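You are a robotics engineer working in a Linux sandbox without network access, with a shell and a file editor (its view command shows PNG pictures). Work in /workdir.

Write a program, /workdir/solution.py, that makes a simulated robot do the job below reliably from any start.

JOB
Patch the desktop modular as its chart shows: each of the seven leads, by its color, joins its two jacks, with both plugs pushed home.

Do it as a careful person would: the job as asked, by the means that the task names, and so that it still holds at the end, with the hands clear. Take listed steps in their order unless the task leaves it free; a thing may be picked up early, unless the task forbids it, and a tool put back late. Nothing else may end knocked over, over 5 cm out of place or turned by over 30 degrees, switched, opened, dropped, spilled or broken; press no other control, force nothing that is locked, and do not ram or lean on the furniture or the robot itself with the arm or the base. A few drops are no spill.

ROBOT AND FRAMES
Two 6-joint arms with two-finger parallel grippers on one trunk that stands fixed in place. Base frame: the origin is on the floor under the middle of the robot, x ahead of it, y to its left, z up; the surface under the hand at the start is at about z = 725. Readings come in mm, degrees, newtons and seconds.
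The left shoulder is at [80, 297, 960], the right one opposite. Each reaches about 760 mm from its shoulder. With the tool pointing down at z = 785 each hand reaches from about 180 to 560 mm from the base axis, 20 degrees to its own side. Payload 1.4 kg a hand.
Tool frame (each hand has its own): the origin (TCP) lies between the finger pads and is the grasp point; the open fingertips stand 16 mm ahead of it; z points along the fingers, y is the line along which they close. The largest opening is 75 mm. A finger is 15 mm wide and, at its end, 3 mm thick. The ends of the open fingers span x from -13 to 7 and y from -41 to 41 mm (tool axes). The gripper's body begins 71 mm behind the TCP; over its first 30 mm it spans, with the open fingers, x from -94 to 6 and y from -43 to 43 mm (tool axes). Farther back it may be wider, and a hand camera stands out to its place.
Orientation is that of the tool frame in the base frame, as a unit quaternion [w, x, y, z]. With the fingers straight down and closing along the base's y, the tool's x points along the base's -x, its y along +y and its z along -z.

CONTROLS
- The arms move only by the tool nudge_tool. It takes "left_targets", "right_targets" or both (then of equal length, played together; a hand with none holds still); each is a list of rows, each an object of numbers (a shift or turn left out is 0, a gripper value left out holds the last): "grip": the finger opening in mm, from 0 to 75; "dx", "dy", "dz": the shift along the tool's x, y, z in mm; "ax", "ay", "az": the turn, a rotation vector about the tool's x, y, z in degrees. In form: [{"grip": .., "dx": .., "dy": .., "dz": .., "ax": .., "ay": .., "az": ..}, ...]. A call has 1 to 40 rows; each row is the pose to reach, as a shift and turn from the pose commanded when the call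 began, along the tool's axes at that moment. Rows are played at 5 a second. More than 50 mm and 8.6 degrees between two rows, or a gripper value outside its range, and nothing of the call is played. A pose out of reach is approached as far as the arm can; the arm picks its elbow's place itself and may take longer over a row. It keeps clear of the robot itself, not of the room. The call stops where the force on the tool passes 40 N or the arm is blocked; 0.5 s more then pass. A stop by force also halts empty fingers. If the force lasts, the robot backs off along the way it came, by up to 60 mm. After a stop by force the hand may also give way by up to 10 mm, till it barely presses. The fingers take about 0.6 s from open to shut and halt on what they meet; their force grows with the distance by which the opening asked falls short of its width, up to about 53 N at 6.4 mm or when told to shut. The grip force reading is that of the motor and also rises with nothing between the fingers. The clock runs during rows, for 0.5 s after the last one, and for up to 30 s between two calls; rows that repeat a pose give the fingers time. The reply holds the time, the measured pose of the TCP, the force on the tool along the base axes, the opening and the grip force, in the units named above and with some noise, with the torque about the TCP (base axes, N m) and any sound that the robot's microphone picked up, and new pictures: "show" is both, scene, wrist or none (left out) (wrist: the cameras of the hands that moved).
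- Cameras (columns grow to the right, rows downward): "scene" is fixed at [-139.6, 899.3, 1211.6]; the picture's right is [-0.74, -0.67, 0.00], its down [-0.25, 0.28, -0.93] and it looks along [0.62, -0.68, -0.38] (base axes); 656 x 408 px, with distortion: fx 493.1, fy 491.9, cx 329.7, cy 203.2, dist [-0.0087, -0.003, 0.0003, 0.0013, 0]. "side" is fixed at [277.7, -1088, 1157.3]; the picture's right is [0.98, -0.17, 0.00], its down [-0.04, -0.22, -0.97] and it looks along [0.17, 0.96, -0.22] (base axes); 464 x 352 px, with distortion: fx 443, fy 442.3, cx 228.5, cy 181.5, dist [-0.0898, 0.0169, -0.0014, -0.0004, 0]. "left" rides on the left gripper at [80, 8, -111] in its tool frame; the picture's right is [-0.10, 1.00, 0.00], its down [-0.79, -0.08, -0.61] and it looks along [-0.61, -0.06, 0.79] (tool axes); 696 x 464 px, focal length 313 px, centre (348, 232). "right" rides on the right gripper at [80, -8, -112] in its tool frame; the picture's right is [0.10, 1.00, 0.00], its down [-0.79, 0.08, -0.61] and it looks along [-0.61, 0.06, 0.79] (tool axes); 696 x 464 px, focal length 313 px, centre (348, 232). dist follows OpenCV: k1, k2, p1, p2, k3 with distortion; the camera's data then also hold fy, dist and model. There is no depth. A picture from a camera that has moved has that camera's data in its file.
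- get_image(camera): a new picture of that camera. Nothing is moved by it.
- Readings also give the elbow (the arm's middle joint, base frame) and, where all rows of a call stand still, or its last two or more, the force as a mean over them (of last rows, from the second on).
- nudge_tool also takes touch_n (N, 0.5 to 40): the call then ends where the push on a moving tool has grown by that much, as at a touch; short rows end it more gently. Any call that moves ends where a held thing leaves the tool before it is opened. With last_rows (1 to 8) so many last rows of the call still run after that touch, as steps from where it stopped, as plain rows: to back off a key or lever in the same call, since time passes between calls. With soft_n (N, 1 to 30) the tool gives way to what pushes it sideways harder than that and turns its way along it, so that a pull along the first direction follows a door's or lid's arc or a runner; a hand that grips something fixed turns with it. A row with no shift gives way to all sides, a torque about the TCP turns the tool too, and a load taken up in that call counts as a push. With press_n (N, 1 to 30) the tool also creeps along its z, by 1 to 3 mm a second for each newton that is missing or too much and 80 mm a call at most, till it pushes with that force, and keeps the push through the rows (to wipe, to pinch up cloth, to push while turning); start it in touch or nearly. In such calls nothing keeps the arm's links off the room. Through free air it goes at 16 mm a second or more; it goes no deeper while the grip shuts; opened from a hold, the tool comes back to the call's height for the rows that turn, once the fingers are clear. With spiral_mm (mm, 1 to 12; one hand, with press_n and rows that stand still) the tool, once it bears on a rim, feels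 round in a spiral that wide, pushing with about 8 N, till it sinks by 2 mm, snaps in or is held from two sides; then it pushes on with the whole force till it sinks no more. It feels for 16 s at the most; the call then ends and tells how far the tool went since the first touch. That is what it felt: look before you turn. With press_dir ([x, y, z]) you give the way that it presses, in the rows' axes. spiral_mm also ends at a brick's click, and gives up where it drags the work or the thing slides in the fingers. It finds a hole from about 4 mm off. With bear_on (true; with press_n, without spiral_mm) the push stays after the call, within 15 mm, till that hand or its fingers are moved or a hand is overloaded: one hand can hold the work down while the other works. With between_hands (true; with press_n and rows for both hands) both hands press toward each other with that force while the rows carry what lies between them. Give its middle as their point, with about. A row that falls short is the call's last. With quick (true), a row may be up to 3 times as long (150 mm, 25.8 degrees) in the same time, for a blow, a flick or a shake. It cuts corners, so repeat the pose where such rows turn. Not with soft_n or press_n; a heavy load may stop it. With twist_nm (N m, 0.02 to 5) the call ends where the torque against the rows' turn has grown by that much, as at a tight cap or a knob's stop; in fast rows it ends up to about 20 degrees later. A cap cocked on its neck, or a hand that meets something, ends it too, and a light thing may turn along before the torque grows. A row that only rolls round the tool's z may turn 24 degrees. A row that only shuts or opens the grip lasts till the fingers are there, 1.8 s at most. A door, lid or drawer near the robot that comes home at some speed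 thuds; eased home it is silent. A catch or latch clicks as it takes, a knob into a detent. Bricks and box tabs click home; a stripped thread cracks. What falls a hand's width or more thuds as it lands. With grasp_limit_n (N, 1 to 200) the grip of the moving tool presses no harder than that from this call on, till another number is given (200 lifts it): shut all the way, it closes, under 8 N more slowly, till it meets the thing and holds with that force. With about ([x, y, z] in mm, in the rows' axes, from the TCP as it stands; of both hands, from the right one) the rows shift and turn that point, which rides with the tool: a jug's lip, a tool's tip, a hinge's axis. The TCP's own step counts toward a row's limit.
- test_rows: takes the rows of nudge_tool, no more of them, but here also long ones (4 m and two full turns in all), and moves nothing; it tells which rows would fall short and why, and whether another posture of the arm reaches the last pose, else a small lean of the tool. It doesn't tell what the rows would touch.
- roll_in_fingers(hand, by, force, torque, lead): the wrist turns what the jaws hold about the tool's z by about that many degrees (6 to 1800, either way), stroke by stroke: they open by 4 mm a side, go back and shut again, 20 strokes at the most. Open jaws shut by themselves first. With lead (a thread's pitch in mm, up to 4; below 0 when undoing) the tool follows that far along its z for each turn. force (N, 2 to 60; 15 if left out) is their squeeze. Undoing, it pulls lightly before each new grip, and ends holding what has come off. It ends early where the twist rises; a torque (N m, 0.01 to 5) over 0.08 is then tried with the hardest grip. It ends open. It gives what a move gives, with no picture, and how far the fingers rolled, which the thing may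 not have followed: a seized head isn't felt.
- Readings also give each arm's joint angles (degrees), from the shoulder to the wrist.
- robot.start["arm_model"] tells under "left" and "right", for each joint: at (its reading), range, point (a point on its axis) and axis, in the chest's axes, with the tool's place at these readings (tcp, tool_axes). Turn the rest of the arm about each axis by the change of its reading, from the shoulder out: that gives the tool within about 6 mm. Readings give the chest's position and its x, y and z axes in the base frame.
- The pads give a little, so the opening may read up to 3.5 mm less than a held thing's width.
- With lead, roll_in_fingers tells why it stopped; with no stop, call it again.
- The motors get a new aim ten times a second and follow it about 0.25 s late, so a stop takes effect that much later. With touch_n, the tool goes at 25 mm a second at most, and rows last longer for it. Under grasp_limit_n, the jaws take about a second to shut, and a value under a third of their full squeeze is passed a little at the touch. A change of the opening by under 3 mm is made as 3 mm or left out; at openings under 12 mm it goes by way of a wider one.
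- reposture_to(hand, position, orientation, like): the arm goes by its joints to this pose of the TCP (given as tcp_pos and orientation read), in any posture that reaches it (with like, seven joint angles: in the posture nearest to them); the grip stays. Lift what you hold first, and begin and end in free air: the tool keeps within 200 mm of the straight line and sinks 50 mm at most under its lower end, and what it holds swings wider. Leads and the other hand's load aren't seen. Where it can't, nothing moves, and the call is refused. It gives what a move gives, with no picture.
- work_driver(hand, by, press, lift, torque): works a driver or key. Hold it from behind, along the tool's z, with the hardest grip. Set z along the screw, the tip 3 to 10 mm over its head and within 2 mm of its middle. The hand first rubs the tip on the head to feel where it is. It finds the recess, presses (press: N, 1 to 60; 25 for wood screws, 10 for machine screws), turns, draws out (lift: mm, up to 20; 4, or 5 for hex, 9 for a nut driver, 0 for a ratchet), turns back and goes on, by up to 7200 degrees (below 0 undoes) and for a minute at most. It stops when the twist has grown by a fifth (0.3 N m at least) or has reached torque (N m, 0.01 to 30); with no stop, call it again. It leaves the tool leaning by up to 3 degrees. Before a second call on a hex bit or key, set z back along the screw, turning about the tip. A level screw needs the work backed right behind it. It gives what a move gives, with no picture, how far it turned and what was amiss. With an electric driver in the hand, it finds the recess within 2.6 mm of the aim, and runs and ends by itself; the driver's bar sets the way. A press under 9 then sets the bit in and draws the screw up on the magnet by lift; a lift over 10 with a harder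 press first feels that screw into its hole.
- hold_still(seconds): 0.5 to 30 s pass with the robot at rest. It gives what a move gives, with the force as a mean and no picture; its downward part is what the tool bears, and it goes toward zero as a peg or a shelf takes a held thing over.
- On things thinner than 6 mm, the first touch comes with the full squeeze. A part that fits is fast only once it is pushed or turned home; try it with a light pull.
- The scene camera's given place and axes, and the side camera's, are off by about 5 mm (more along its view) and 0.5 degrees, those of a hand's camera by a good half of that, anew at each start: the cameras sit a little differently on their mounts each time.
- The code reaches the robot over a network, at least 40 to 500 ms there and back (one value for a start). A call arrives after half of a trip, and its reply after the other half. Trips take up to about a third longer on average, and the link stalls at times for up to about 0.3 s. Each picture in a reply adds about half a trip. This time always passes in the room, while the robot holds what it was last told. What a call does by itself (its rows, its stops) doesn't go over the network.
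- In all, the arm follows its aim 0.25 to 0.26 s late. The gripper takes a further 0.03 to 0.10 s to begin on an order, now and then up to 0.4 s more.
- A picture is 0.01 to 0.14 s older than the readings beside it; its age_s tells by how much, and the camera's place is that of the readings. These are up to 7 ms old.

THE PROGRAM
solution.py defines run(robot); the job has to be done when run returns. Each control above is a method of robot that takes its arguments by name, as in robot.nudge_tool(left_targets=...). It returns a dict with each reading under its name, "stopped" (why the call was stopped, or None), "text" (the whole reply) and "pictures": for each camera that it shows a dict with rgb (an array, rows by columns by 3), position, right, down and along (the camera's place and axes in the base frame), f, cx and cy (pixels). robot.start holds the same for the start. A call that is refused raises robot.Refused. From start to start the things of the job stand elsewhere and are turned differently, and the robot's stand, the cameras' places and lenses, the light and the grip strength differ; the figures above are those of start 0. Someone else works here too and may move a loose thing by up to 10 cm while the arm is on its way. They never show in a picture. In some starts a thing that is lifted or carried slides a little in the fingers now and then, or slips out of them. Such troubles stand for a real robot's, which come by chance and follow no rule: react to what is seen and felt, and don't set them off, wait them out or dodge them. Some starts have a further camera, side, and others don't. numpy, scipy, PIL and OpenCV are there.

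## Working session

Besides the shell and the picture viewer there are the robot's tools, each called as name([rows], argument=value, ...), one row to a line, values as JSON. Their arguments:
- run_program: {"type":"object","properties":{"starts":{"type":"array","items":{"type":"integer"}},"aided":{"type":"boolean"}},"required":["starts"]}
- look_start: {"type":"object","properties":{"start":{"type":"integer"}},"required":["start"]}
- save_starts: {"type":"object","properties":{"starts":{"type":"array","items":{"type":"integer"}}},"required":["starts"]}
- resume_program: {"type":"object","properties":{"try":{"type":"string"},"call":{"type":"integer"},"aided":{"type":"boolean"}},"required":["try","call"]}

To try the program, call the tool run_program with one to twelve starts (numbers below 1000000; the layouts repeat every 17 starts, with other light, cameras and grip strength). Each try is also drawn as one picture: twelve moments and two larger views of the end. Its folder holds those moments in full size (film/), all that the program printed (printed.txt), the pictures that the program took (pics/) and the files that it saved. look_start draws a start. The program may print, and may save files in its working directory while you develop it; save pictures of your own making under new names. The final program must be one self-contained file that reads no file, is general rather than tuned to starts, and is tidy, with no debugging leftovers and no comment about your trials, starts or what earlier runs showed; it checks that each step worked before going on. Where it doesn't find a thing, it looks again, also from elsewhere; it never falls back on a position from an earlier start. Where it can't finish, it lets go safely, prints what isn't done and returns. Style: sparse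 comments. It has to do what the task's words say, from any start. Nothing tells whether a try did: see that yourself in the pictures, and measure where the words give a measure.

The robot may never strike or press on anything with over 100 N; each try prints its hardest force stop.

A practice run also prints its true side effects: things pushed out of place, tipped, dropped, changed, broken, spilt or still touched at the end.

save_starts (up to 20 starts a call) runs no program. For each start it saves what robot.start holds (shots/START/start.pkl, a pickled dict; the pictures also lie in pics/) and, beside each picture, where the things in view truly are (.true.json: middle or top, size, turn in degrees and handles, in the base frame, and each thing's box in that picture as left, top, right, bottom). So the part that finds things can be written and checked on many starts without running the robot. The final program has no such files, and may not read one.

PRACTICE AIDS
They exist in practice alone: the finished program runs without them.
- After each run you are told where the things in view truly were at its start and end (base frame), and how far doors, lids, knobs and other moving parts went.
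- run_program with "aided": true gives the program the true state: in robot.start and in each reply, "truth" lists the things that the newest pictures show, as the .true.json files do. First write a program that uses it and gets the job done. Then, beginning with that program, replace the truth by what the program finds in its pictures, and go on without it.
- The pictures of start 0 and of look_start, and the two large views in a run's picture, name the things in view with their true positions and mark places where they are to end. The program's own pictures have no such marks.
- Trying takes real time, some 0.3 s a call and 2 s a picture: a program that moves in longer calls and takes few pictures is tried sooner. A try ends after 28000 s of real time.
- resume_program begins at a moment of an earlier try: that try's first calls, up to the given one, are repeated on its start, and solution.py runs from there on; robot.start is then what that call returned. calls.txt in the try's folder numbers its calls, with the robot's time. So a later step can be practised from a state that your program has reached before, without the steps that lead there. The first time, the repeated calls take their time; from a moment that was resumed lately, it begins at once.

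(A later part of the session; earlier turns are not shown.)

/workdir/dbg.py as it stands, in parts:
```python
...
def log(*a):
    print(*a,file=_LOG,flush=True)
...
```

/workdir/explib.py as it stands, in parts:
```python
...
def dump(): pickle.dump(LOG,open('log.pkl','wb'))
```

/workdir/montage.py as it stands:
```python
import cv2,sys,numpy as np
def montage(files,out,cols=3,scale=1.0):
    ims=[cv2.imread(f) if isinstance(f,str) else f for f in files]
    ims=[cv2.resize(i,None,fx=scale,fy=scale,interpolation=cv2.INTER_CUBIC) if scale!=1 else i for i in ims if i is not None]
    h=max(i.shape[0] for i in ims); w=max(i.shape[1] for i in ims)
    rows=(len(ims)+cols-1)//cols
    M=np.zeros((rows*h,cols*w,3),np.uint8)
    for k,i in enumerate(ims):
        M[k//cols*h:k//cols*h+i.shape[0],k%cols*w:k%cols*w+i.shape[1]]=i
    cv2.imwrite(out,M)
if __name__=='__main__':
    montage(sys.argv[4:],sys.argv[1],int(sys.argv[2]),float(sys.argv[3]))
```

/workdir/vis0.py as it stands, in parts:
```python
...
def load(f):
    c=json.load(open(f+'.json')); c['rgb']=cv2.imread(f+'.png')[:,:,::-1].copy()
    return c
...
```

```bash
cd /workdir; n=$(grep -n "^PATCH 1469" runs/027_start232/log.txt | cut -d: -f1); sed -n "$n,+150p" runs/027_start232/log.txt | cut -c1-200
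```

```text
PATCH 1469 yellow 13 right [-141.91 -356.93  -35.3 ] -1 [-57, -59, 5, 5] roll 0
   cand 148 yellow [-145.1  -391.82  -36.06] -1 b1.0 c0.8 p1.0 f0.9 r0.9 t0.9 0.85 True
   cand 148 yellow [-176.97 -389.48  -36.57] -179 b1.0 c0.0 p0.3 f0.0 r0.9 t0.6 -0.77 True
   cand 148 yellow [-143.62 -355.91  -35.58] -1 b1.0 c1.0 p0.9 f0.8 r0.9 t0.9 0.96 True
   cand 148 yellow [-175.07 -353.03  -35.57] 179 b1.0 c0.0 p0.3 f0.0 r0.8 t0.4 -0.91 True
   cand 148 yellow [-143.75 -355.91  -35.49] -1 b1.0 c1.0 p0.9 f0.8 r0.9 t0.9 0.96 True
   cand 148 yellow [-173.41 -353.46  -33.83] 180 b1.0 c0.0 p0.3 f0.0 r0.9 t0.7 -1.0 True
 hover 148 yellow [-143.62 -355.91  -35.58] yaw -0.6 pitch -1.3 moved [-1.78  0.89 -0.28] ease 25.34630158938977 True True
  step 5 [ 2.46  1.12 -4.36] [ 0.8 -0.4  2.4]
  step 2 [-0.19 -0.05 -1.83] [ 0.6 -0.4  1.7]
  step -1 [0.53 0.05 1.9 ] [-2.7 -1.4  2.4]
  step -3.5 [ 0.45 -0.05  3.3 ] [-2.7 -2.5  3. ]
  down [ 0.45 -0.05  3.3 ] [-2.7 -2.5  3. ]
  closed 12.2 [-0.15 -0.04  2.99] [-0.8 -1.   1.1]
  fit [-0.5  0.3 -1.3] 17.5
  held 149 12.2 pred [-2.6   0.   11.44] [-43.26   0.    40.55] seen [-2.04  0.   12.68] [-42.97   0.    41.41]
  local True [-0.37 -0.85  0.82]
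   creep -22 [-22.23  -4.17  -2.08] [-5.4 -6.1  0.3]
   creep -18 [-17.13   2.65   5.61] [-5.8 -7.6  1. ]
   creep -14 [-14.78  -2.21  -0.32] [-5.7 -6.5  1.1]
   creep -10.5 [-11.17   1.49  -1.08] [-6.8 -8.2  1.5]
   creep -7.5 [-5.39 -1.68  1.24] [-6.6 -8.6  0.5]
  fit [-0.4  0.1 -1.3] 17.8
  held 150 12.2 pred [-2.6   0.   11.44] [-43.26   0.    40.55] seen [-1.88  0.   12.58] [-42.74   0.    41.4 ]
  local True [-0.05 -0.77  0.9 ]
  NEAR [-5.39 -1.68  1.24] [-5.69 -2.07  1.65]
   creep -5 [-5.38 -0.43 -0.88] [-3.2 -3.3  1.5]
   creep -2.5 [-4.51  0.17 -0.35] [-5.6 -7.7  1.3]
   creep 0 [-1.    0.91 -0.35] [-6.3 -8.5  1.1]
  TOUCH [-1.    0.91 -0.35]
   press 3 [ 0.44 -0.1  -0.39] [-9.2 -8.6  1.1]
   press 4 [ 5.9  -0.64 -7.49] [3.3 8.4 0.8]
  ENTER False [ 5.9  -0.64 -7.49]
   creep -22 [-22.43   0.67  -2.25] [-1.  -0.5 -2.8]
   creep -18 [-17.82  -1.3    0.46] [-6. -6.  0.]
   creep -14 [-16.     0.58  -0.45] [-5.8 -6.6  1.2]
   creep -10.5 [-9.53  0.95  3.23] [-6.4 -7.9  1.2]
   creep -7.5 [-8.41  0.36  2.16] [-5.1 -6.1  0.3]
  fit [-5.3  1.2 -1.8] 18.4
  held 151 12.5 pred [-2.6   0.   11.44] [-43.26   0.    40.55] seen [-2.33  0.   13.94] [-45.49   0.    39.19]
  local True [ 0.05 -0.7   0.9 ]
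  NEAR [-8.41  0.36  2.16] [-6.93  0.42  6.18]
   creep -5 [-3.67 -0.31  2.67] [-6.8 -8.3  1.5]
   creep -2.5 [-4.57  0.05  0.12] [-4.6 -5.6  1.3]
   creep 0 [-1.46 -1.36 -4.01] [-7.4 -8.2  0.1]
  TOUCH [-1.46 -1.36 -4.01]
   press 3 [ 2.67 -1.29 -0.79] [-7.3 -5.9  0.2]
   press 4 [ 8.02 -0.98 -5.67] [2.6 5.8 1.6]
  ENTER False [ 8.02 -0.98 -5.67]
   creep -22 [-23.31   0.73  -1.97] [-1.  0. -3.]
   creep -18 [-17.92  -2.29  -0.56] [-7.5 -8.4  1.6]
   creep -14 [-14.31   1.76   2.03] [-6.3 -7.8  0.7]
   creep -10.5 [-11.25   2.03   0.69] [-6.9 -9.   1. ]
   creep -7.5 [-8.43 -2.22 -0.6 ] [-6.8 -8.5  0.7]
  fit [-4.9  0.4 -1.2] 16.4
  held 152 12.5 pred [-2.6   0.   11.44] [-43.26   0.    40.55] seen [-1.96  0.   12.98] [-44.95   0.    38.51]
  local True [ 0.3  -0.62  0.64]
  NEAR [-8.43 -2.22 -0.6 ] [-9.28 -2.06  0.39]
   creep -5 [-4.03  3.34  4.88] [-6.6 -7.8  1. ]
   creep -5 [-3.68  2.97  2.78] [-3.4 -4.   1.9]
   creep -5 [-3.77  1.54  0.85] [4.2 4.3 0.6]
   creep -2.5 [-4.02  0.85  0.13] [-4.7 -5.3  0.9]
   creep 0 [-2.09  1.66  2.28] [-4.4 -4.   1.8]
  TOUCH [-2.09  1.66  2.28]
   press 3 [-1.09  1.45  3.17] [-8.7 -8.   0.5]
   press 4 [ 5.4  -0.93 -7.71] [ 4.   7.1 -1.1]
  ENTER False [ 5.4  -0.93 -7.71]
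   creep -22 [-24.73  -0.8   -1.87] [ 0.8  1.4 -2.2]
   creep -18 [-16.95  -2.02   3.16] [-6.1 -8.3  0.3]
   creep -14 [-15.19   0.12  -2.74] [-7.  -9.   0.3]
   creep -10.5 [-10.35   1.5    1.44] [-6.3 -9.   0.1]
   creep -7.5 [-8.59 -0.94  1.43] [-7.  -7.8  1. ]
  fit [-8.9  0.3 -0.5] 19.1
  held 153 12.5 pred [-2.6   0.   11.44] [-43.26   0.    40.55] seen [-2.2   0.   12.65] [-46.86   0.    35.15]
  local True [ 0.15 -0.69  0.68]
  NEAR [-8.59 -0.94  1.43] [-8.15 -0.74  5.95]
   creep -5 [ -6.84  -5.81 -11.32] [-1.7 -1.5  0.8]
   creep -5 [-11.2   -4.65 -10.84] [1.6 2.  0.3]
   creep -5 [-14.01  -8.1  -12.63] [-1.8 -3.6  2.4]
   creep -2.5 [ -6.73  -5.35 -10.42] [ 3.9  4.5 -1.5]
   creep -2.5 [-5.   -4.03 -8.85] [-0.7 -1.3 -1.4]
   creep -2.5 [-6.43 -2.08 -8.12] [ 1.7  1.9 -1.8]
   creep 0 [-4.28 -4.15 -8.1 ] [-0.8 -0.6 -1.2]
  TOUCH [-4.28 -4.15 -8.1 ]
   press 3 [-1.14 -1.92 -2.41] [-3.8 -0.7  3.6]
   press 4 [ -0.72  -8.   -13.34] [-5.8 -3.8 -0.3]
  ENTER False [ -0.72  -8.   -13.34]
   creep -22 [-27.72  -4.58 -11.99] [-2.3 -3.6 -0.2]
   creep -22 [-24.46  -2.16  -4.2 ] [-5.4 -6.  -0.6]
   creep -18 [-17.83   1.61   7.91] [-7.7 -8.1 -0.2]
   creep -18 [-20.16  -1.87  -4.45] [-6.4 -8.1 -0.3]
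   creep -14 [-15.56  -2.2   -0.44] [-7.1 -8.   0.8]
   creep -10.5 [-11.63  -0.75  -0.87] [-6.4 -6.2  0.8]
   creep -7.5 [-6.1   0.8  -0.39] [-2.5 -3.   1.3]
  fit [-10.1   0.4   0.2] 15.6
  held 154 12.5 pred [-2.6   0.   11.44] [-43.26   0.    40.55] seen [-2.6   0.   12.18] [-47.74   0.    33.68]
  local True [-1.   -1.96 -0.14]
  NEAR [-6.1   0.8  -0.39] [-5.11  1.18  1.97]
   creep -5 [-11.02  -6.94 -10.97] [ 2.3  3.5 -1.7]
   creep -5 [-10.25  -6.2  -10.71] [ 1.5  1.8 -2.3]
   creep -5 [-13.35  -9.75 -16.08] [ 4.9  5.7 -2.4]
   creep -2.5 [-13.82 -10.21 -17.06] [-4.3 -3.5  0.1]
   creep -2.5 [-4.02 -1.42  1.69] [-1.4 -1.2  0.2]
   creep 0 [ -6.39  -5.61 -12.48] [-1.4 -1.3  0.2]
  TOUCH [ -6.39  -5.61 -12.48]
   press 3 [ -0.33  -8.   -12.44] [-3.8 -2.7  1.8]
  ENTER False [ -0.33  -8.   -12.44]
   creep -22 [-25.56  -6.1  -12.75] [-4.6 -5.  -0.7]
   creep -22 [-21.56  -2.53  -1.31] [-1.3 -1.6 -2.2]
   creep -18 [-16.77   2.94   7.59] [-4.4 -5.5  1.5]
   creep -18 [-18.2    2.4    3.13] [0.3 1.  1.3]
   creep -14 [-15.95  -1.56  -4.36] [-6.9 -7.1  1.2]
   creep -10.5 [-6.88  2.46  7.85] [-1.7 -1.1  0.7]
   creep -10.5 [-11.07  -1.66  -0.94] [ 1.6  1.7 -0.4]
   creep -7.5 [-9.26  0.35 -1.54] [-1.8 -2.9  1. ]
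  fit [-11.1   1.    0. ] 19.2
  held 155 12.5 pred [-2.6   0.   11.44] [-43.26   0.    40.55] seen [-2.98  0.   12.74] [-48.47   0.    33.49]
  local True [-0.01 -0.41  0.39]
  NEAR [-9.26  0.35 -1.54] [-9.35 -1.15 -0.9 ]
   creep -5 [-4.35 -1.64  2.74] [ 1.   1.7 -0.5]
   creep -5 [-6.15 -3.19  0.72] [-1.1  0.6  1.5]
   creep -5 [-8.98 -5.79 -6.55] [-2.9 -4.2  1.1]
   creep -2.5 [-8.68 -5.61 -7.05] [-3.4 -4.1  1.7]
   creep -2.5 [-1.61  2.39 12.89] [-5.6 -3.3  0.1]
   creep -2.5 [-16.48 -11.7  -19.37] [-0.7  1.  -0.2]
   creep 0 [-10.2   -6.53 -16.02] [0.5 3.3 0. ]
  TOUCH [-10.2   -6.53 -16.02]
   press 3 [ -1.27 -10.98 -14.71] [1.1 2.  0.7]
  ENTER False [ -1.27 -10.98 -14.71]
LOST 12.5
TROUBLE the yellow plug did not go into its jack
   lay 36 [  0.24  -0.03 -36.1 ] [-3.5  0.6  1.3]
   lay 32 [  0.56  -0.51 -32.39] [-3.   0.2  1. ]
   lay 28 [ -0.17  -1.   -27.85] [-0.3  0.4  1.9]
   lay 24 [  0.85   0.12 -22.83] [0.7 1.3 2.7]
   lay 20 [  0.88  -0.18 -20.83] [0.6 1.  2.4]
   lay 16 [ -0.17  -0.36 -15.53] [-1.   0.6  2. ]
   lay 12 [ -0.13  -0.15 -12.48] [0.6 1.3 3. ]
   lay 8 [ 0.81 -0.04 -7.58] [-0.4  0.8  1.1]
   lay 4 [-0.36 -0.02 -4.19] [0.1 0.9 1.8]
   lay 0 [-0.11 -0.21  0.59] [0.2 1.1 2.9]
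   lay -4 [-0.2  -0.01  1.59] [-1.3  0.6  6.2]
   cand 156 yellow [-145.04 -362.59  -35.92] -8 b1.0 c1.0 p0.8 f1.0 r0.7 t0.8 1.0 True
   cand 156 yellow [-175.64 -356.1   -34.57] 172 b1.0 c0.0 p0.6 f0.0 r1.0 t0.2 -1.0 True
   cand 156 yellow [-145.68 -329.2   -34.88] -16 b1.0 c0.9 p0.9 f1.0 r0.8 t1.0 1.0 True
   cand 156 yellow [-174.49 -318.34  -34.39] 163 b1.0 c0.0 p0.8 f0.0 r1.0 t0.6 -1.0 True
PATCH 1625 yellow 13 left [-145.68 -329.2   -34.88] -16 [20, 20, 5, 5] roll 0
   cand 157 yellow [-144.18 -361.77  -30.54] -8 b1.0 c1.0 p0.8 f0.9 r0.9 t1.0 0.99 True
   cand 157 yellow [-173.07 -355.07  -30.35] 170 b1.0 c0.2 p0.5 f0.0 r0.9 t0.3 -0.99 True
   cand 157 yellow [-144.74 -328.05  -30.63] -17 b1.0 c1.0 p0.8 f0.7 r0.9 t0.8 0.92 True
   cand 157 yellow [-172.03 -317.37  -30.19] 163 b1.0 c0.3 p0.3 f0.0 r0.9 t0.3 -1.0 True
```

```bash
cd /workdir; cat mock.py; cat lib.py | head -60; grep -h "^calibrated" runs/027_start232/log.txt; ls runs | tr '\n' ' '; ls runs/027_start232; cat dbg.py
```

```text
from lib import *
class R: start=pickle.load(open('shots/16/start.pkl','rb'))
def play(self,aims,grip=None,**k):
    self.aim=self.q=np.array(aims[-1]); return True
Arm.play=play
Arm.anchor=lambda self: setattr(self,'aim',self.q)
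def bench(x,y,yaw):
    J=Patcher(R); J.survey.x[:4]=x,y,780,yaw*DEG; return J
import glob,pickle,time,sys,json
for f in sorted(glob.glob('/workdir/'+__import__('os').environ.get('SRC','src')+'/*.py')): exec(compile(open(f).read(),f,'exec'))
np.set_printoptions(precision=2,suppress=True,linewidth=200)
from montage import montage
def mkview(d):
    v=View(dict(rgb=d['rgb'],f=d['f'],cx=348,cy=232,right=X,down=Y,along=Z,position=[0,0,0]),np.array(d.get('gains',[1.,1,1]))/d.get('gains',[1.])[0]); v.pose=Pose(*d['pose']); v.d=d
    return v
def loadview(run,n): return mkview(pickle.load(open(f'/workdir/runs/{run}/view{n:03d}.pkl','rb')))
def bgr(v): return np.clip(v.rgb[...,::-1],0,255).astype(np.uint8).copy()
def draw(im,v,p,col=(0,255,255),k=1,off=(0,0)):
    pts=v.project(p.outline(v.pose.t)[0])
    for q in pts: cv2.circle(im,tuple(np.round(((q-off+.5)*k-.5)*16).astype(int)),8,col,-1,cv2.LINE_AA,4)
def log(*a): print(*a)
calibrated left 7 True [519.46 140.16 779.92] 3.950767395342112 [ 0.   -0.2   0.22 -0.85  0.9  -3.65] [ 2.37 -0.17 -0.31]
calibrated right 13 True [519.82 140.88 778.87] 4.231265074238184 [-0.14  0.48  0.16 -1.45 -0.81 -0.03] [ 1.08 -0.54 -2.19]
002_start0 003_start0 003_start1 003_start11 003_start16 003_start2 003_start3 003_start4 003_start5 003_start7 003_start8 004_start0 004_start7 005_start0 005_start16 005_start3 006_start0 006_start4 007_start0 007_start4 008_start0 008_start1 008_start11 008_start16 008_start2 008_start3 008_start4 008_start7 009_start0 009_start16 009_start2 009_start3 010_start0 010_start4 011_start0 011_start1 011_start16 011_start2 011_start3 011_start4 012_start0 012_start1 012_start3 012_start4 013_start101 013_start102 013_start103 013_start104 013_start105 013_start106 014_start101 014_start102 014_start103 014_start104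 014_start105 014_start106 015_start101 015_start108 015_start111 015_start112 015_start114 015_start115 015_start116 015_start117 016_start101 016_start102 016_start106 016_start108 016_start112 016_start117 017_start101 017_start111 017_start112 017_start114 017_start115 017_start116 018_start101 018_start112 018_start114 018_start115 019_start111 020_start111 020_start112 021_start204 021_start205 021_start206 021_start207 021_start208 021_start209 021_start210 021_start211 022_start212 022_start213 022_start214 022_start215 022_start216 022_start217 022_start218 022_start219 022_start220 023_start208 023_start213 023_start214 023_start215 023_start221 023_start222 024_start213 024_start214 024_start215 024_start222 024_start223 024_start224 025_start225 025_start226 025_start227 025_start228 026_start227 026_start229 026_start230 026_start231 026_start232 026_start233 027_start232 027_start234 027_start235 027_start236 027_start238 027_start240 calls.txt
film
film.png
joints.txt
log.txt
pics
printed.txt
solution.py
view000.pkl
view001.pkl
view002.pkl
view003.pkl
view004.pkl
view005.pkl
view006.pkl
view007.pkl
view008.pkl
view009.pkl
view010.pkl
view011.pkl
view012.pkl
view013.pkl
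view014.pkl
view015.pkl
view016.pkl
view017.pkl
view018.pkl
view019.pkl
view020.pkl
view021.pkl
view022.pkl
view023.pkl
view024.pkl
view025.pkl
view026.pkl
view027.pkl
view028.pkl
view029.pkl
view030.pkl
view031.pkl
view032.pkl
view033.pkl
view034.pkl
view035.pkl
view036.pkl
view037.pkl
view038.pkl
view039.pkl
view040.pkl
view041.pkl
view042.pkl
view043.pkl
view044.pkl
view045.pkl
view046.pkl
view047.pkl
view048.pkl
view049.pkl
view050.pkl
view051.pkl
view052.pkl
view053.pkl
view054.pkl
view055.pkl
view056.pkl
view057.pkl
view058.pkl
view059.pkl
view060.pkl
view061.pkl
view062.pkl
view063.pkl
view064.pkl
view065.pkl
view066.pkl
view067.pkl
view068.pkl
view069.pkl
view070.pkl
view071.pkl
view072.pkl
view073.pkl
view074.pkl
view075.pkl
view076.pkl
view077.pkl
view078.pkl
view079.pkl
view080.pkl
view081.pkl
view082.pkl
view083.pkl
view084.pkl
view085.pkl
view086.pkl
view087.pkl
view088.pkl
view089.pkl
view090.pkl
view091.pkl
view092.pkl
view093.pkl
view094.pkl
view095.pkl
view096.pkl
view097.pkl
view098.pkl
view099.pkl
view100.pkl
view101.pkl
view102.pkl
view103.pkl
view104.pkl
view105.pkl
view106.pkl
view107.pkl
view108.pkl
view109.pkl
view110.pkl
view111.pkl
view112.pkl
view113.pkl
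view114.pkl
view115.pkl
view116.pkl
view117.pkl
view118.pkl
view119.pkl
view120.pkl
view121.pkl
view122.pkl
view123.pkl
view124.pkl
view125.pkl
view126.pkl
view127.pkl
view128.pkl
view129.pkl
view130.pkl
view131.pkl
view132.pkl
view133.pkl
view134.pkl
view135.pkl
view136.pkl
view137.pkl
view138.pkl
view139.pkl
view140.pkl
view141.pkl
view142.pkl
view143.pkl
view144.pkl
view145.pkl
view146.pkl
view147.pkl
view148.pkl
view149.pkl
view150.pkl
view151.pkl
view152.pkl
view153.pkl
view154.pkl
view155.pkl
view156.pkl
view157.pkl
view158.pkl
view159.pkl
view160.pkl
view161.pkl
view162.pkl
view163.pkl
view164.pkl
view165.pkl
view166.pkl
view167.pkl
view168.pkl
view169.pkl
view170.pkl
view171.pkl
view172.pkl
view173.pkl
view174.pkl
view175.pkl
view176.pkl
view177.pkl
view178.pkl
view179.pkl
view180.pkl
view181.pkl
view182.pkl
view183.pkl
view184.pkl
view185.pkl
view186.pkl
view187.pkl
view188.pkl
view189.pkl
view190.pkl
view191.pkl
view192.pkl
view193.pkl
view194.pkl
view195.pkl
view196.pkl
view197.pkl
view198.pkl
view199.pkl
view200.pkl
view201.pkl
view202.pkl
view203.pkl
view204.pkl
view205.pkl
view206.pkl
import pickle,time,traceback
np.set_printoptions(precision=2,suppress=True,linewidth=220)
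_LOG=open('log.txt','a')
def log(*a):
    print(*a,file=_LOG,flush=True)
VIEWS=[]
_look=Arm.look
def look(self):
    v=_look(self); v.n=len(VIEWS)
    VIEWS.append(dict(rgb=np.round(v.rgb/self.gains).astype(np.uint8),gains=self.gains,side=self.side,q=v.q,read=(v.read.R,v.read.t),pose=(v.pose.R,v.pose.t),tool=(self.pose.R,self.pose.t),width=self.width,f=v.f))
    pickle.dump(VIEWS[-1],open('view%03d.pkl'%v.n,'wb')); VIEWS[-1]=None
    return v
Arm.look=look
import os
START=int(os.getcwd().split('start')[-1].split('_')[0]) if 'start' in os.getcwd() else -1
_note=Arm.note
def note(self,reply):
    _note(self,reply)
    extra=[l for l in reply.get('text','').split('\n') if l and ('out of reach' in l or not l.startswith(('left','right','chest','clock','stops so','truth')))]
    if extra and reply.get('clock',0)>0: log('   !!',reply.get('clock'),self.side,self.reading.t,self.force,extra)
Arm.note=note
def Q(q): return ' '.join(f'{k[0]}{x:.1f}' for k,x in q.items())
_play=Arm.play
_J=open('joints.txt','a')
def play(self,aims,grip=None,**k):
    import sys
    q0,a0=self.q,(self.q*np.nan if self.aim is None else self.aim)
    r=_play(self,aims,grip,**k)
    print(sys._getframe(1).f_code.co_name,self.side,len(VIEWS),*np.round(np.r_[q0,a0,aims[-1],self.q]/DEG,3),file=_J,flush=True)
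    return r
Arm.play=play
```

```bash
cd /workdir; cat > t60.py <<'E'
import re,glob,pickle,numpy as np
rows=[]
for d in sorted(glob.glob('runs/02[1-7]_*')):
    J=[l.split() for l in open(d+'/joints.txt')]
    cur=None
    for l in open(d+'/log.txt'):
        if l.startswith('PATCH'):
            m=re.match(r'PATCH (\d+) (\w+) (\d+) (\w)\w+ \[(.*?)\] (\S+) \[(.*?)\]',l)
            cur=dict(d=d[5:],t=m[1],c=m[2],j=int(m[3]),s=m[4],n=None,ent=[],err=[],touch=[],lost=False); rows.append(cur)
        elif cur is None: continue
        elif l.startswith('  held') and cur['n'] is None: cur['n']=int(l.split()[1])
        elif l.startswith('  ENTER'): cur['ent'].append(l.split()[1][0])
        elif l.startswith('   creep') and not cur['ent']:
            v=np.array(l.split('[')[1].split(']')[0].split(),float); cur['err'].append(np.linalg.norm(v[1:]))
        elif l.startswith('  TOUCH'):
            v=np.array(l.split('[')[1].split(']')[0].split(),float); cur['touch'].append(np.linalg.norm(v[1:]))
        elif l.startswith('LOST 12'): cur['lost']=True
out=[]
for r in rows:
    if r['n'] is None or not r['ent']: continue
    try: v=pickle.load(open('runs/%s/view%03d.pkl'%(r['d'],r['n']+1),'rb'))
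    except Exception: continue
    r['q']=v['q']*180/np.pi; out.append(r)
pickle.dump(out,open('ins.pkl','wb'))
e=np.array([r['q'][2] for r in out])
for s in 'lr':
  for lo,hi in ((0,35),(35,40),(40,45),(45,50),(50,55),(55,60),(60,70),(70,80),(80,90),(90,100),(100,150)):
    S=[r for r in out if lo<=r['q'][2]<hi and r['s']==s]
    if S: print(s,lo,hi,len(S),'first ok %.2f'%np.mean([r['ent'][0]=='T' for r in S]),'tries %.2f'%np.mean([len(r['ent']) for r in S]),'lost',sum(r['lost'] for r in S),'creep %.2f'%np.mean([np.mean(r['err']) for r in S]),'touch %.2f'%np.mean([r['touch'][0] for r in S]))
for r in out:
    if len(r['ent'])>1 or r['q'][2]<48: print(r['d'],r['t'],r['c'],r['j'],r['s'],''.join(r['ent']),r['lost'],np.round(r['q']).astype(int),np.round(r['touch'],1))
E
python3 t60.py
```

```text
l 70 80 1 first ok 1.00 tries 1.00 lost 0 creep 1.95 touch 1.96
l 80 90 9 first ok 0.89 tries 1.56 lost 1 creep 2.41 touch 1.97
l 90 100 30 first ok 1.00 tries 1.00 lost 0 creep 1.52 touch 1.06
l 100 150 498 first ok 0.97 tries 1.10 lost 2 creep 1.67 touch 1.27
r 45 50 1 first ok 0.00 tries 5.00 lost 1 creep 2.70 touch 4.04
r 50 55 5 first ok 0.80 tries 2.60 lost 1 creep 1.97 touch 1.56
r 55 60 3 first ok 0.00 tries 4.67 lost 1 creep 3.04 touch 2.99
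r 60 70 11 first ok 0.73 tries 2.18 lost 1 creep 2.43 touch 2.24
r 70 80 21 first ok 0.90 tries 1.29 lost 1 creep 1.80 touch 1.18
r 80 90 18 first ok 0.94 tries 1.06 lost 0 creep 1.43 touch 1.28
r 90 100 17 first ok 1.00 tries 1.00 lost 0 creep 1.74 touch 1.34
r 100 150 43 first ok 0.91 tries 1.40 lost 0 creep 1.61 touch 1.10
021_start204 811 purple 16 r FT False [ 40  58  70  23 110  33] [5.2 0.3]
021_start210 162 orange 9 l FT False [-15  34 116  -1  85  -8] [4.  0.8]
021_start210 994 white 17 r FT False [ 39  58  71  24 109  27] [0.9 1.4]
021_start211 986 yellow 13 r FFFT False [ 53  60  66  39 127  46] [1.7 0.6 2.1 1.3]
022_start213 452 red 0 l FFFFFF False [ -1  21 128  -1  86  -7] [10.7 11.2  6.9  9.3 11.1 10.5]
022_start213 825 purple 16 r FFFTFF False [ 40  38 107   7 114  35] [0.9 2.9 4.3 2.4 5.  6.4]
022_start213 1004 purple 16 r TFFFFT False [ 40  39 107   8 114  35] [2.  0.5 5.3 4.2 1.5 1.1]
022_start213 1222 purple 16 r FFFTFT False [ 40  38 106   8 113  35] [2.2 6.8 2.  2.4 3.9 4.4]
022_start213 1714 yellow 13 l FFFFFF False [ 28  32 128 -22  98  24] [0.7 3.4 2.1 1.4 2.  0.8]
022_start213 1897 yellow 13 l FFFFFF False [ 28  33 127 -19  98  24] [0.5 1.2 2.6 2.3 4.3 1.5]
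022_start213 2997 red 0 l FFFFFF False [ -2  21 126   6  89  -7] [17.7 11.6 19.2 12.6 19.5  9.2]
022_start213 3272 red 0 l FFFT False [ -2  19 130  -2  87  -7] [5.4 2.9 0.4 1.2]
022_start214 730 purple 16 l TFFTFF False [ 40  40 104  12 110  32] [1.2 1.  0.3 1.3 1.6 0.4]
022_start215 706 purple 5 r FFFT False [ 49  58  59  38 114  39] [1.6 1.7 1.3 1.5]
022_start219 1130 white 17 r FT False [ 35  39 107   3 108  34] [2.  0.5]
023_start208 1185 yellow 1 l FT False [ -7  21 127  -3  84  -6] [2.3 0.1]
023_start215 741 purple 5 r FFFT False [ 49  58  59  38 114  39] [1.3 7.8 1.6 0.7]
023_start222 1038 white 17 r FT False [ 48  42 100  13 118  48] [1.3 1.3]
023_start222 1348 yellow 1 l FT False [-10  24 122   2  80 -17] [3. 2.]
024_start224 961 purple 16 l FT False [ 34  31 124 -11 113  27] [3.5 2.1]
025_start226 1385 red 11 l TT False [ 29  29 127  -6 117  23] [1.6 1.5]
025_start226 1776 orange 9 l FFFFFF True [ 13  24 140 -22 109   7] [1.8 5.9 5.1 7.2 5.2 7.4]
025_start226 1950 orange 9 l FFT False [ 13  24 139 -18 109   8] [2.  2.3 2.1]
025_start228 715 green 2 l FT False [ 21  19 129  -2  99  18] [1.5 1.8]
025_start228 1438 yellow 1 l FT False [ 13  16 133  -4  94  11] [8.7 0.5]
026_start230 1316 yellow 13 l FT False [ 28  32 129 -22  98  24] [4.2 1.6]
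026_start231 1369 white 6 r TFT False [ 54  51  70  35 118  50] [0.2 2.4 1.4]
026_start232 756 purple 5 r FFFFFF True [ 49  57  61  37 115  39] [2.8 2.7 1.6 2.6 1.1 4.6]
027_start232 748 purple 5 r FFFFTF True [ 49  57  60  39 113  40] [6.  0.3 2.9 1.  2.5 2.7]
027_start232 991 purple 5 l TFFTFF True [ 32  31 110   9 109  34] [1.5 1.1 0.8 0.7 0.9 0.5]
027_start232 1469 yellow 13 r FFFFFF True [ 51  67  50  38 116  42] [ 1.   4.2  2.8  9.1 13.7 17.3]
027_start232 1893 purple 16 l FFFFFF True [ 44  49  89  14 119  44] [9.6 8.4 7.8 5.5 7.7 8.6]
027_start236 598 blue 3 l TT False [ 19  19 130 -13 102  14] [0.5 2.8]
027_start236 1096 white 6 r FFFFFF True [ 46  48  77  27 113  45] [2.7 0.6 1.1 1.5 1.2 2. ]
027_start238 1934 white 17 r FT False [ 35  53  81  15 107  28] [1.9 1.7]
027_start240 859 purple 5 r TFFT False [ 45  62  51  39 106  32] [1.8 4.8 2.1 2.2]
027_start240 1347 yellow 13 r FFFFF True [ 48  68  49  32 110  34] [ 4.   8.3  5.1  6.6  7.2 14.6]
027_start240 1652 yellow 1 l FT False [  5  20 129  -9  99   9] [7.7 1.5]
027_start240 1770 purple 5 r TFT False [ 47  57  65  26 111  31] [ 9.2 10.5  4.2]
027_start240 1973 purple 5 l FT False [ 32  36 100  12 112  32] [4.7 1.7]
```

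```bash
cd /workdir; f(){ n=$(grep -n "^PATCH $2 " runs/$1/log.txt | cut -d: -f1); sed -n "$n,+170p" runs/$1/log.txt | awk 'NR>1 && /^PATCH/{exit} {print}' | grep -v "creep\|cand\|  step\| lay \|local\|  fit" | cut -c1-170; }; f 027_start236 1096; f 027_start232 991; f 027_start232 1893
```

```text
PATCH 1096 white 6 right [ -85.94 -184.76  -34.98] 20 [20, 20, 20, 20] roll 0
 hover 115 white [ -87.29 -183.23  -35.3 ] yaw 20.5 pitch -0.4 moved [-1.37  1.51 -0.32] ease 50.17667974548875 True True
  down [0.09 1.15 3.1 ] [-0.5  0.1  3.4]
  closed 12.5 [-0.02  0.55  2.22] [-0.8  0.   1.6]
  held 116 12.5 pred [-2.51  0.   12.3 ] [-43.42   0.    41.05] seen [-2.56  0.   13.09] [-43.64   0.    41.6 ]
  held 117 12.5 pred [-2.51  0.   12.3 ] [-43.42   0.    41.05] seen [-2.38  0.   12.86] [-43.38   0.    41.48]
  NEAR [-7.88  1.16  0.6 ] [-8.1   0.97  1.59]
  TOUCH [-2.46 -0.92 -2.55]
   press 3 [-0.76 -3.01 -2.45] [-6.4 -4.4  1. ]
   press 4 [ -0.17  -7.77 -21.52] [ 3.5  6.  -1.9]
  ENTER False [ -0.17  -7.77 -21.52]
  held 118 12.5 pred [-2.51  0.   12.3 ] [-43.42   0.    41.05] seen [-3.74  0.   14.07] [-46.04   0.    40.74]
  NEAR [-6.73  0.33 -0.05] [-4.96  0.64  2.78]
  TOUCH [-0.32  0.52 -0.22]
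   press 3 [1.3  0.77 0.65] [-6.2 -3.  -0.6]
   press 4 [ 9.22 -0.68 -6.92] [3.3 6.4 0.9]
  ENTER False [ 9.22 -0.68 -6.92]
  held 119 12.5 pred [-2.51  0.   12.3 ] [-43.42   0.    41.05] seen [-2.42  0.   12.94] [-44.54   0.    39.88]
  NEAR [-8.91 -1.16 -0.26] [-10.71  -1.15   0.28]
  TOUCH [-1.58  0.23 -1.1 ]
   press 3 [-0.79 -0.18 -0.68] [-4.2 -1.2  1.3]
   press 4 [ 6.62 -0.96 -8.79] [2.8 6.2 1.8]
  ENTER False [ 6.62 -0.96 -8.79]
  held 120 12.5 pred [-2.51  0.   12.3 ] [-43.42   0.    41.05] seen [-3.88  0.   13.05] [-45.92   0.    40.12]
  NEAR [-7.83  2.02  2.28] [-6.56  2.31  3.27]
  TOUCH [-1.81  0.47 -1.45]
   press 3 [0.39 0.77 0.52] [-8.1 -5.7  0.6]
   press 4 [ 7.92 -0.51 -6.57] [1.7 5.6 2. ]
  ENTER False [ 7.92 -0.51 -6.57]
  held 121 12.5 pred [-2.51  0.   12.3 ] [-43.42   0.    41.05] seen [-2.61  0.   12.99] [-44.72   0.    39.95]
  NEAR [-8.01 -0.51  0.25] [-8.76 -0.49  0.31]
  TOUCH [-1.03 -0.93 -0.75]
   press 3 [-0.35 -1.39 -0.6 ] [-5.9 -3.  -0.2]
   press 4 [ 6.8  -2.58 -9.1 ] [3.1 5.6 2.1]
  ENTER False [ 6.8  -2.58 -9.1 ]
  held 122 12.5 pred [-2.51  0.   12.3 ] [-43.42   0.    41.05] seen [-3.94  0.   13.67] [-46.75   0.    39.51]
  NEAR [-8.22  1.24 -0.53] [-6.73  1.37  1.42]
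  TOUCH [-0.22  1.95 -0.14]
   press 3 [1.07 1.16 0.13] [-5.4 -3.2  1.2]
   press 4 [ 8.15  1.09 -7.71] [3.2 6.  2.2]
  ENTER False [ 8.15  1.09 -7.71]
LOST 12.5
TROUBLE the white plug did not go into its jack
PATCH 991 purple 5 left [-65.47 -85.49 -42.97] 7 [20, 20, 20, 20] roll 0
 hover 101 purple [-69.36 -87.09 -32.28] yaw 5.7 pitch 2.3 moved [-3.76 -1.88 10.69] ease 32.32079181769292 True True
  down [-0.08  1.3   2.5 ] [0.3 0.1 2.1]
  closed 12.5 [-0.28  1.4   2.  ] [0.2 0.5 0.4]
  held 102 12.5 pred [-2.42  0.   12.67] [-43.25   0.    41.54] seen [-2.04  0.   12.73] [-42.48   0.    42.13]
  held 103 12.5 pred [-2.42  0.   12.67] [-43.25   0.    41.54] seen [-2.08  0.   12.75] [-42.35   0.    42.39]
  NEAR [-8.94  1.64 -2.21] [-8.98  0.98 -2.58]
  TOUCH [ 0.2  -1.09  0.96]
   press 3 [6.37 0.98 4.77] [-4.1  1.9  0.3]
  ENTER True [6.37 0.98 4.77]
   home 5 0 False [8.25 0.84 4.34] [-10.7   2.1   1.6] [0.08 0.   0.13]
   home 5 0 False [8.22 0.64 3.1 ] [-10.4   2.3   2.2] [0.12 0.22 0.02]
   home 8 2 True [13.1   0.3  -7.79] [-7.9  2.3 -1.5] [-0.22  0.86 -0.72]
   home 8 2 False [13.27  0.92 -6.51] [-10.6   2.5  -1.3] [ 0.16  1.44 -0.74]
   home 8 4 True [ 18.27   0.7  -10.45] [-7.6  1.8 -2.7] [-0.75  0.72 -0.89]
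   home 8 4 False [17.83  1.29 -8.63] [-10.5   1.7  -2.4] [-0.23  1.44 -0.99]
   home 10 4 True [21.94  1.71 -9.03] [-10.5   2.4  -2.8] [-0.5   0.62 -0.57]
  HOME False 5 10 [ 19.98   1.12 -10.31] [-1.7  0.3  0.4]
  held 104 12.5 pred [-2.42  0.   12.67] [-43.25   0.    41.54] seen [-1.82  0.   13.66] [-42.88   0.    42.19]
  CAUGHT [ 19.98   1.12 -10.31] [ 20.26   0.7  -10.42] [-0.99  0.55]
  held 105 12.5 pred [-2.42  0.   12.67] [-43.25   0.    41.54] seen [-2.68  0.   14.68] [-45.09   0.    41.16]
  NEAR [-8.02  0.74 -0.31] [-6.52  0.09  1.97]
  TOUCH [-1.1  -1.08 -0.07]
   press 3 [ 7.35 -1.94  5.2 ] [-3.8  0.5  0.8]
  ENTER False [ 7.35 -1.94  5.2 ]
  held 106 12.5 pred [-2.42  0.   12.67] [-43.25   0.    41.54] seen [-1.8   0.   13.71] [-42.9   0.   42.2]
  NEAR [-7.66 -0.91 -0.53] [-8.49 -1.34 -2.51]
  TOUCH [-0.79 -0.47  0.62]
   press 3 [ 8.39 -1.06  7.58] [-5.   2.4  0.9]
  ENTER False [ 8.39 -1.06  7.58]
  held 107 12.5 pred [-2.42  0.   12.67] [-43.25   0.    41.54] seen [-2.73  0.   14.76] [-45.27   0.    41.02]
  NEAR [-8.56 -1.12 -0.26] [-7.17 -1.24  1.96]
  TOUCH [-2.22 -0.15 -0.67]
   press 3 [6.03 0.68 4.8 ] [-4.5  1.2  0.7]
  ENTER True [6.03 0.68 4.8 ]
   home 5 0 False [25.11 -0.93 11.54] [-4.4  2.4  0.8] [-1.25 -2.69  0.85]
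  HOME False 5 5 [24.81 -1.28 11.8 ] [-0.5  0.5  0.2]
  held 108 12.5 pred [-2.42  0.   12.67] [-43.25   0.    41.54] seen [-2.4   0.   14.27] [-44.58   0.    41.12]
  CAUGHT [24.81 -1.28 11.8 ] [24.29 -0.99 10.8 ] [0.87 1.82]
  held 109 12.5 pred [-2.42  0.   12.67] [-43.25   0.    41.54] seen [-1.95  0.   13.73] [-43.17   0.    42.05]
  NEAR [-7.73 -0.86 -0.52] [-8.03 -1.45 -1.63]
  TOUCH [-1.39 -0.93 -0.15]
   press 3 [ 7.28 -1.24  5.77] [-3.4  2.6  0.8]
  ENTER False [ 7.28 -1.24  5.77]
  held 110 12.5 pred [-2.42  0.   12.67] [-43.25   0.    41.54] seen [-2.74  0.   14.72] [-44.9   0.   41.6]
  NEAR [-6.71  0.1   1.03] [-5.52 -0.05  2.28]
  TOUCH [-0.16 -0.3  -0.39]
   press 3 [ 8.44 -0.74  6.67] [-4.3  2.1 -0.1]
  ENTER False [ 8.44 -0.74  6.67]
LOST 12.5
TROUBLE the purple plug did not go into its jack
PATCH 1893 purple 16 left [ -51.61 -101.35  -46.76] -15 [7, 9, 7, 9] roll 0
 hover 180 purple [ -49.92 -102.42  -47.13] yaw -15.7 pitch 1.9 moved [ 1.77 -0.94 -0.38] ease 9.15206845907753 True True
  down [-4.83  1.43 -3.54] [-9.   5.9 10.5]
  down [0.33 0.64 2.72] [-3.1  3.2  4. ]
  closed 12.5 [-0.17  0.13  2.33] [ 0.5  0.2 -0.8]
  held 181 12.5 pred [-3.13  0.   13.16] [-41.86   0.    44.77] seen [-2.86  0.   13.4 ] [-41.51   0.    45.12]
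  held 182 12.5 pred [-3.13  0.   13.16] [-41.86   0.    44.77] seen [-3.27  0.   13.1 ] [-41.52   0.    45.3 ]
  NEAR [-4.02  6.32  2.68] [-4.2   6.83  2.03]
  TOUCH [-2.77  9.32 -2.29]
   press 3 [ 2.07 15.39 -0.64] [-5.4  5.6  1.2]
  ENTER False [ 2.07 15.39 -0.64]
  held 183 12.5 pred [-3.13  0.   13.16] [-41.86   0.    44.77] seen [-2.49  0.   13.38] [-41.75   0.    44.33]
  NEAR [-6.64  7.99 -0.25] [-6.19  7.8   1.21]
  TOUCH [-3.44  8.04 -2.33]
   press 3 [ 2.81 14.25 -0.45] [-5.9  4.8  0.9]
  ENTER False [ 2.81 14.25 -0.45]
  held 184 12.5 pred [-3.13  0.   13.16] [-41.86   0.    44.77] seen [-3.    0.   13.26] [-41.84   0.    44.75]
  NEAR [-5.5   9.07 -0.86] [-6.33  8.56 -2.39]
  TOUCH [ 0.3   7.77 -1.05]
   press 3 [ 1.83 11.87 -1.08] [-5.6  3.   1.4]
  ENTER False [ 1.83 11.87 -1.08]
  held 185 12.5 pred [-3.13  0.   13.16] [-41.86   0.    44.77] seen [-3.01  0.   14.55] [-42.61   0.    45.08]
  NEAR [-6.82  7.82 -1.36] [-4.    7.59 -0.48]
  TOUCH [ 0.25  5.39 -1.04]
   press 3 [ 4.11 11.86 -0.39] [-6.   3.6  2.1]
  ENTER False [ 4.11 11.86 -0.39]
  held 186 12.5 pred [-3.13  0.   13.16] [-41.86   0.    44.77] seen [-2.97  0.   13.22] [-41.98   0.    44.51]
  NEAR [-6.97  5.48  0.  ] [-7.92  4.96  0.13]
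  TOUCH [-1.38  7.28 -2.56]
   press 3 [ 3.2  10.08  0.28] [-5.4  5.4  0.8]
  ENTER False [ 3.2  10.08  0.28]
```

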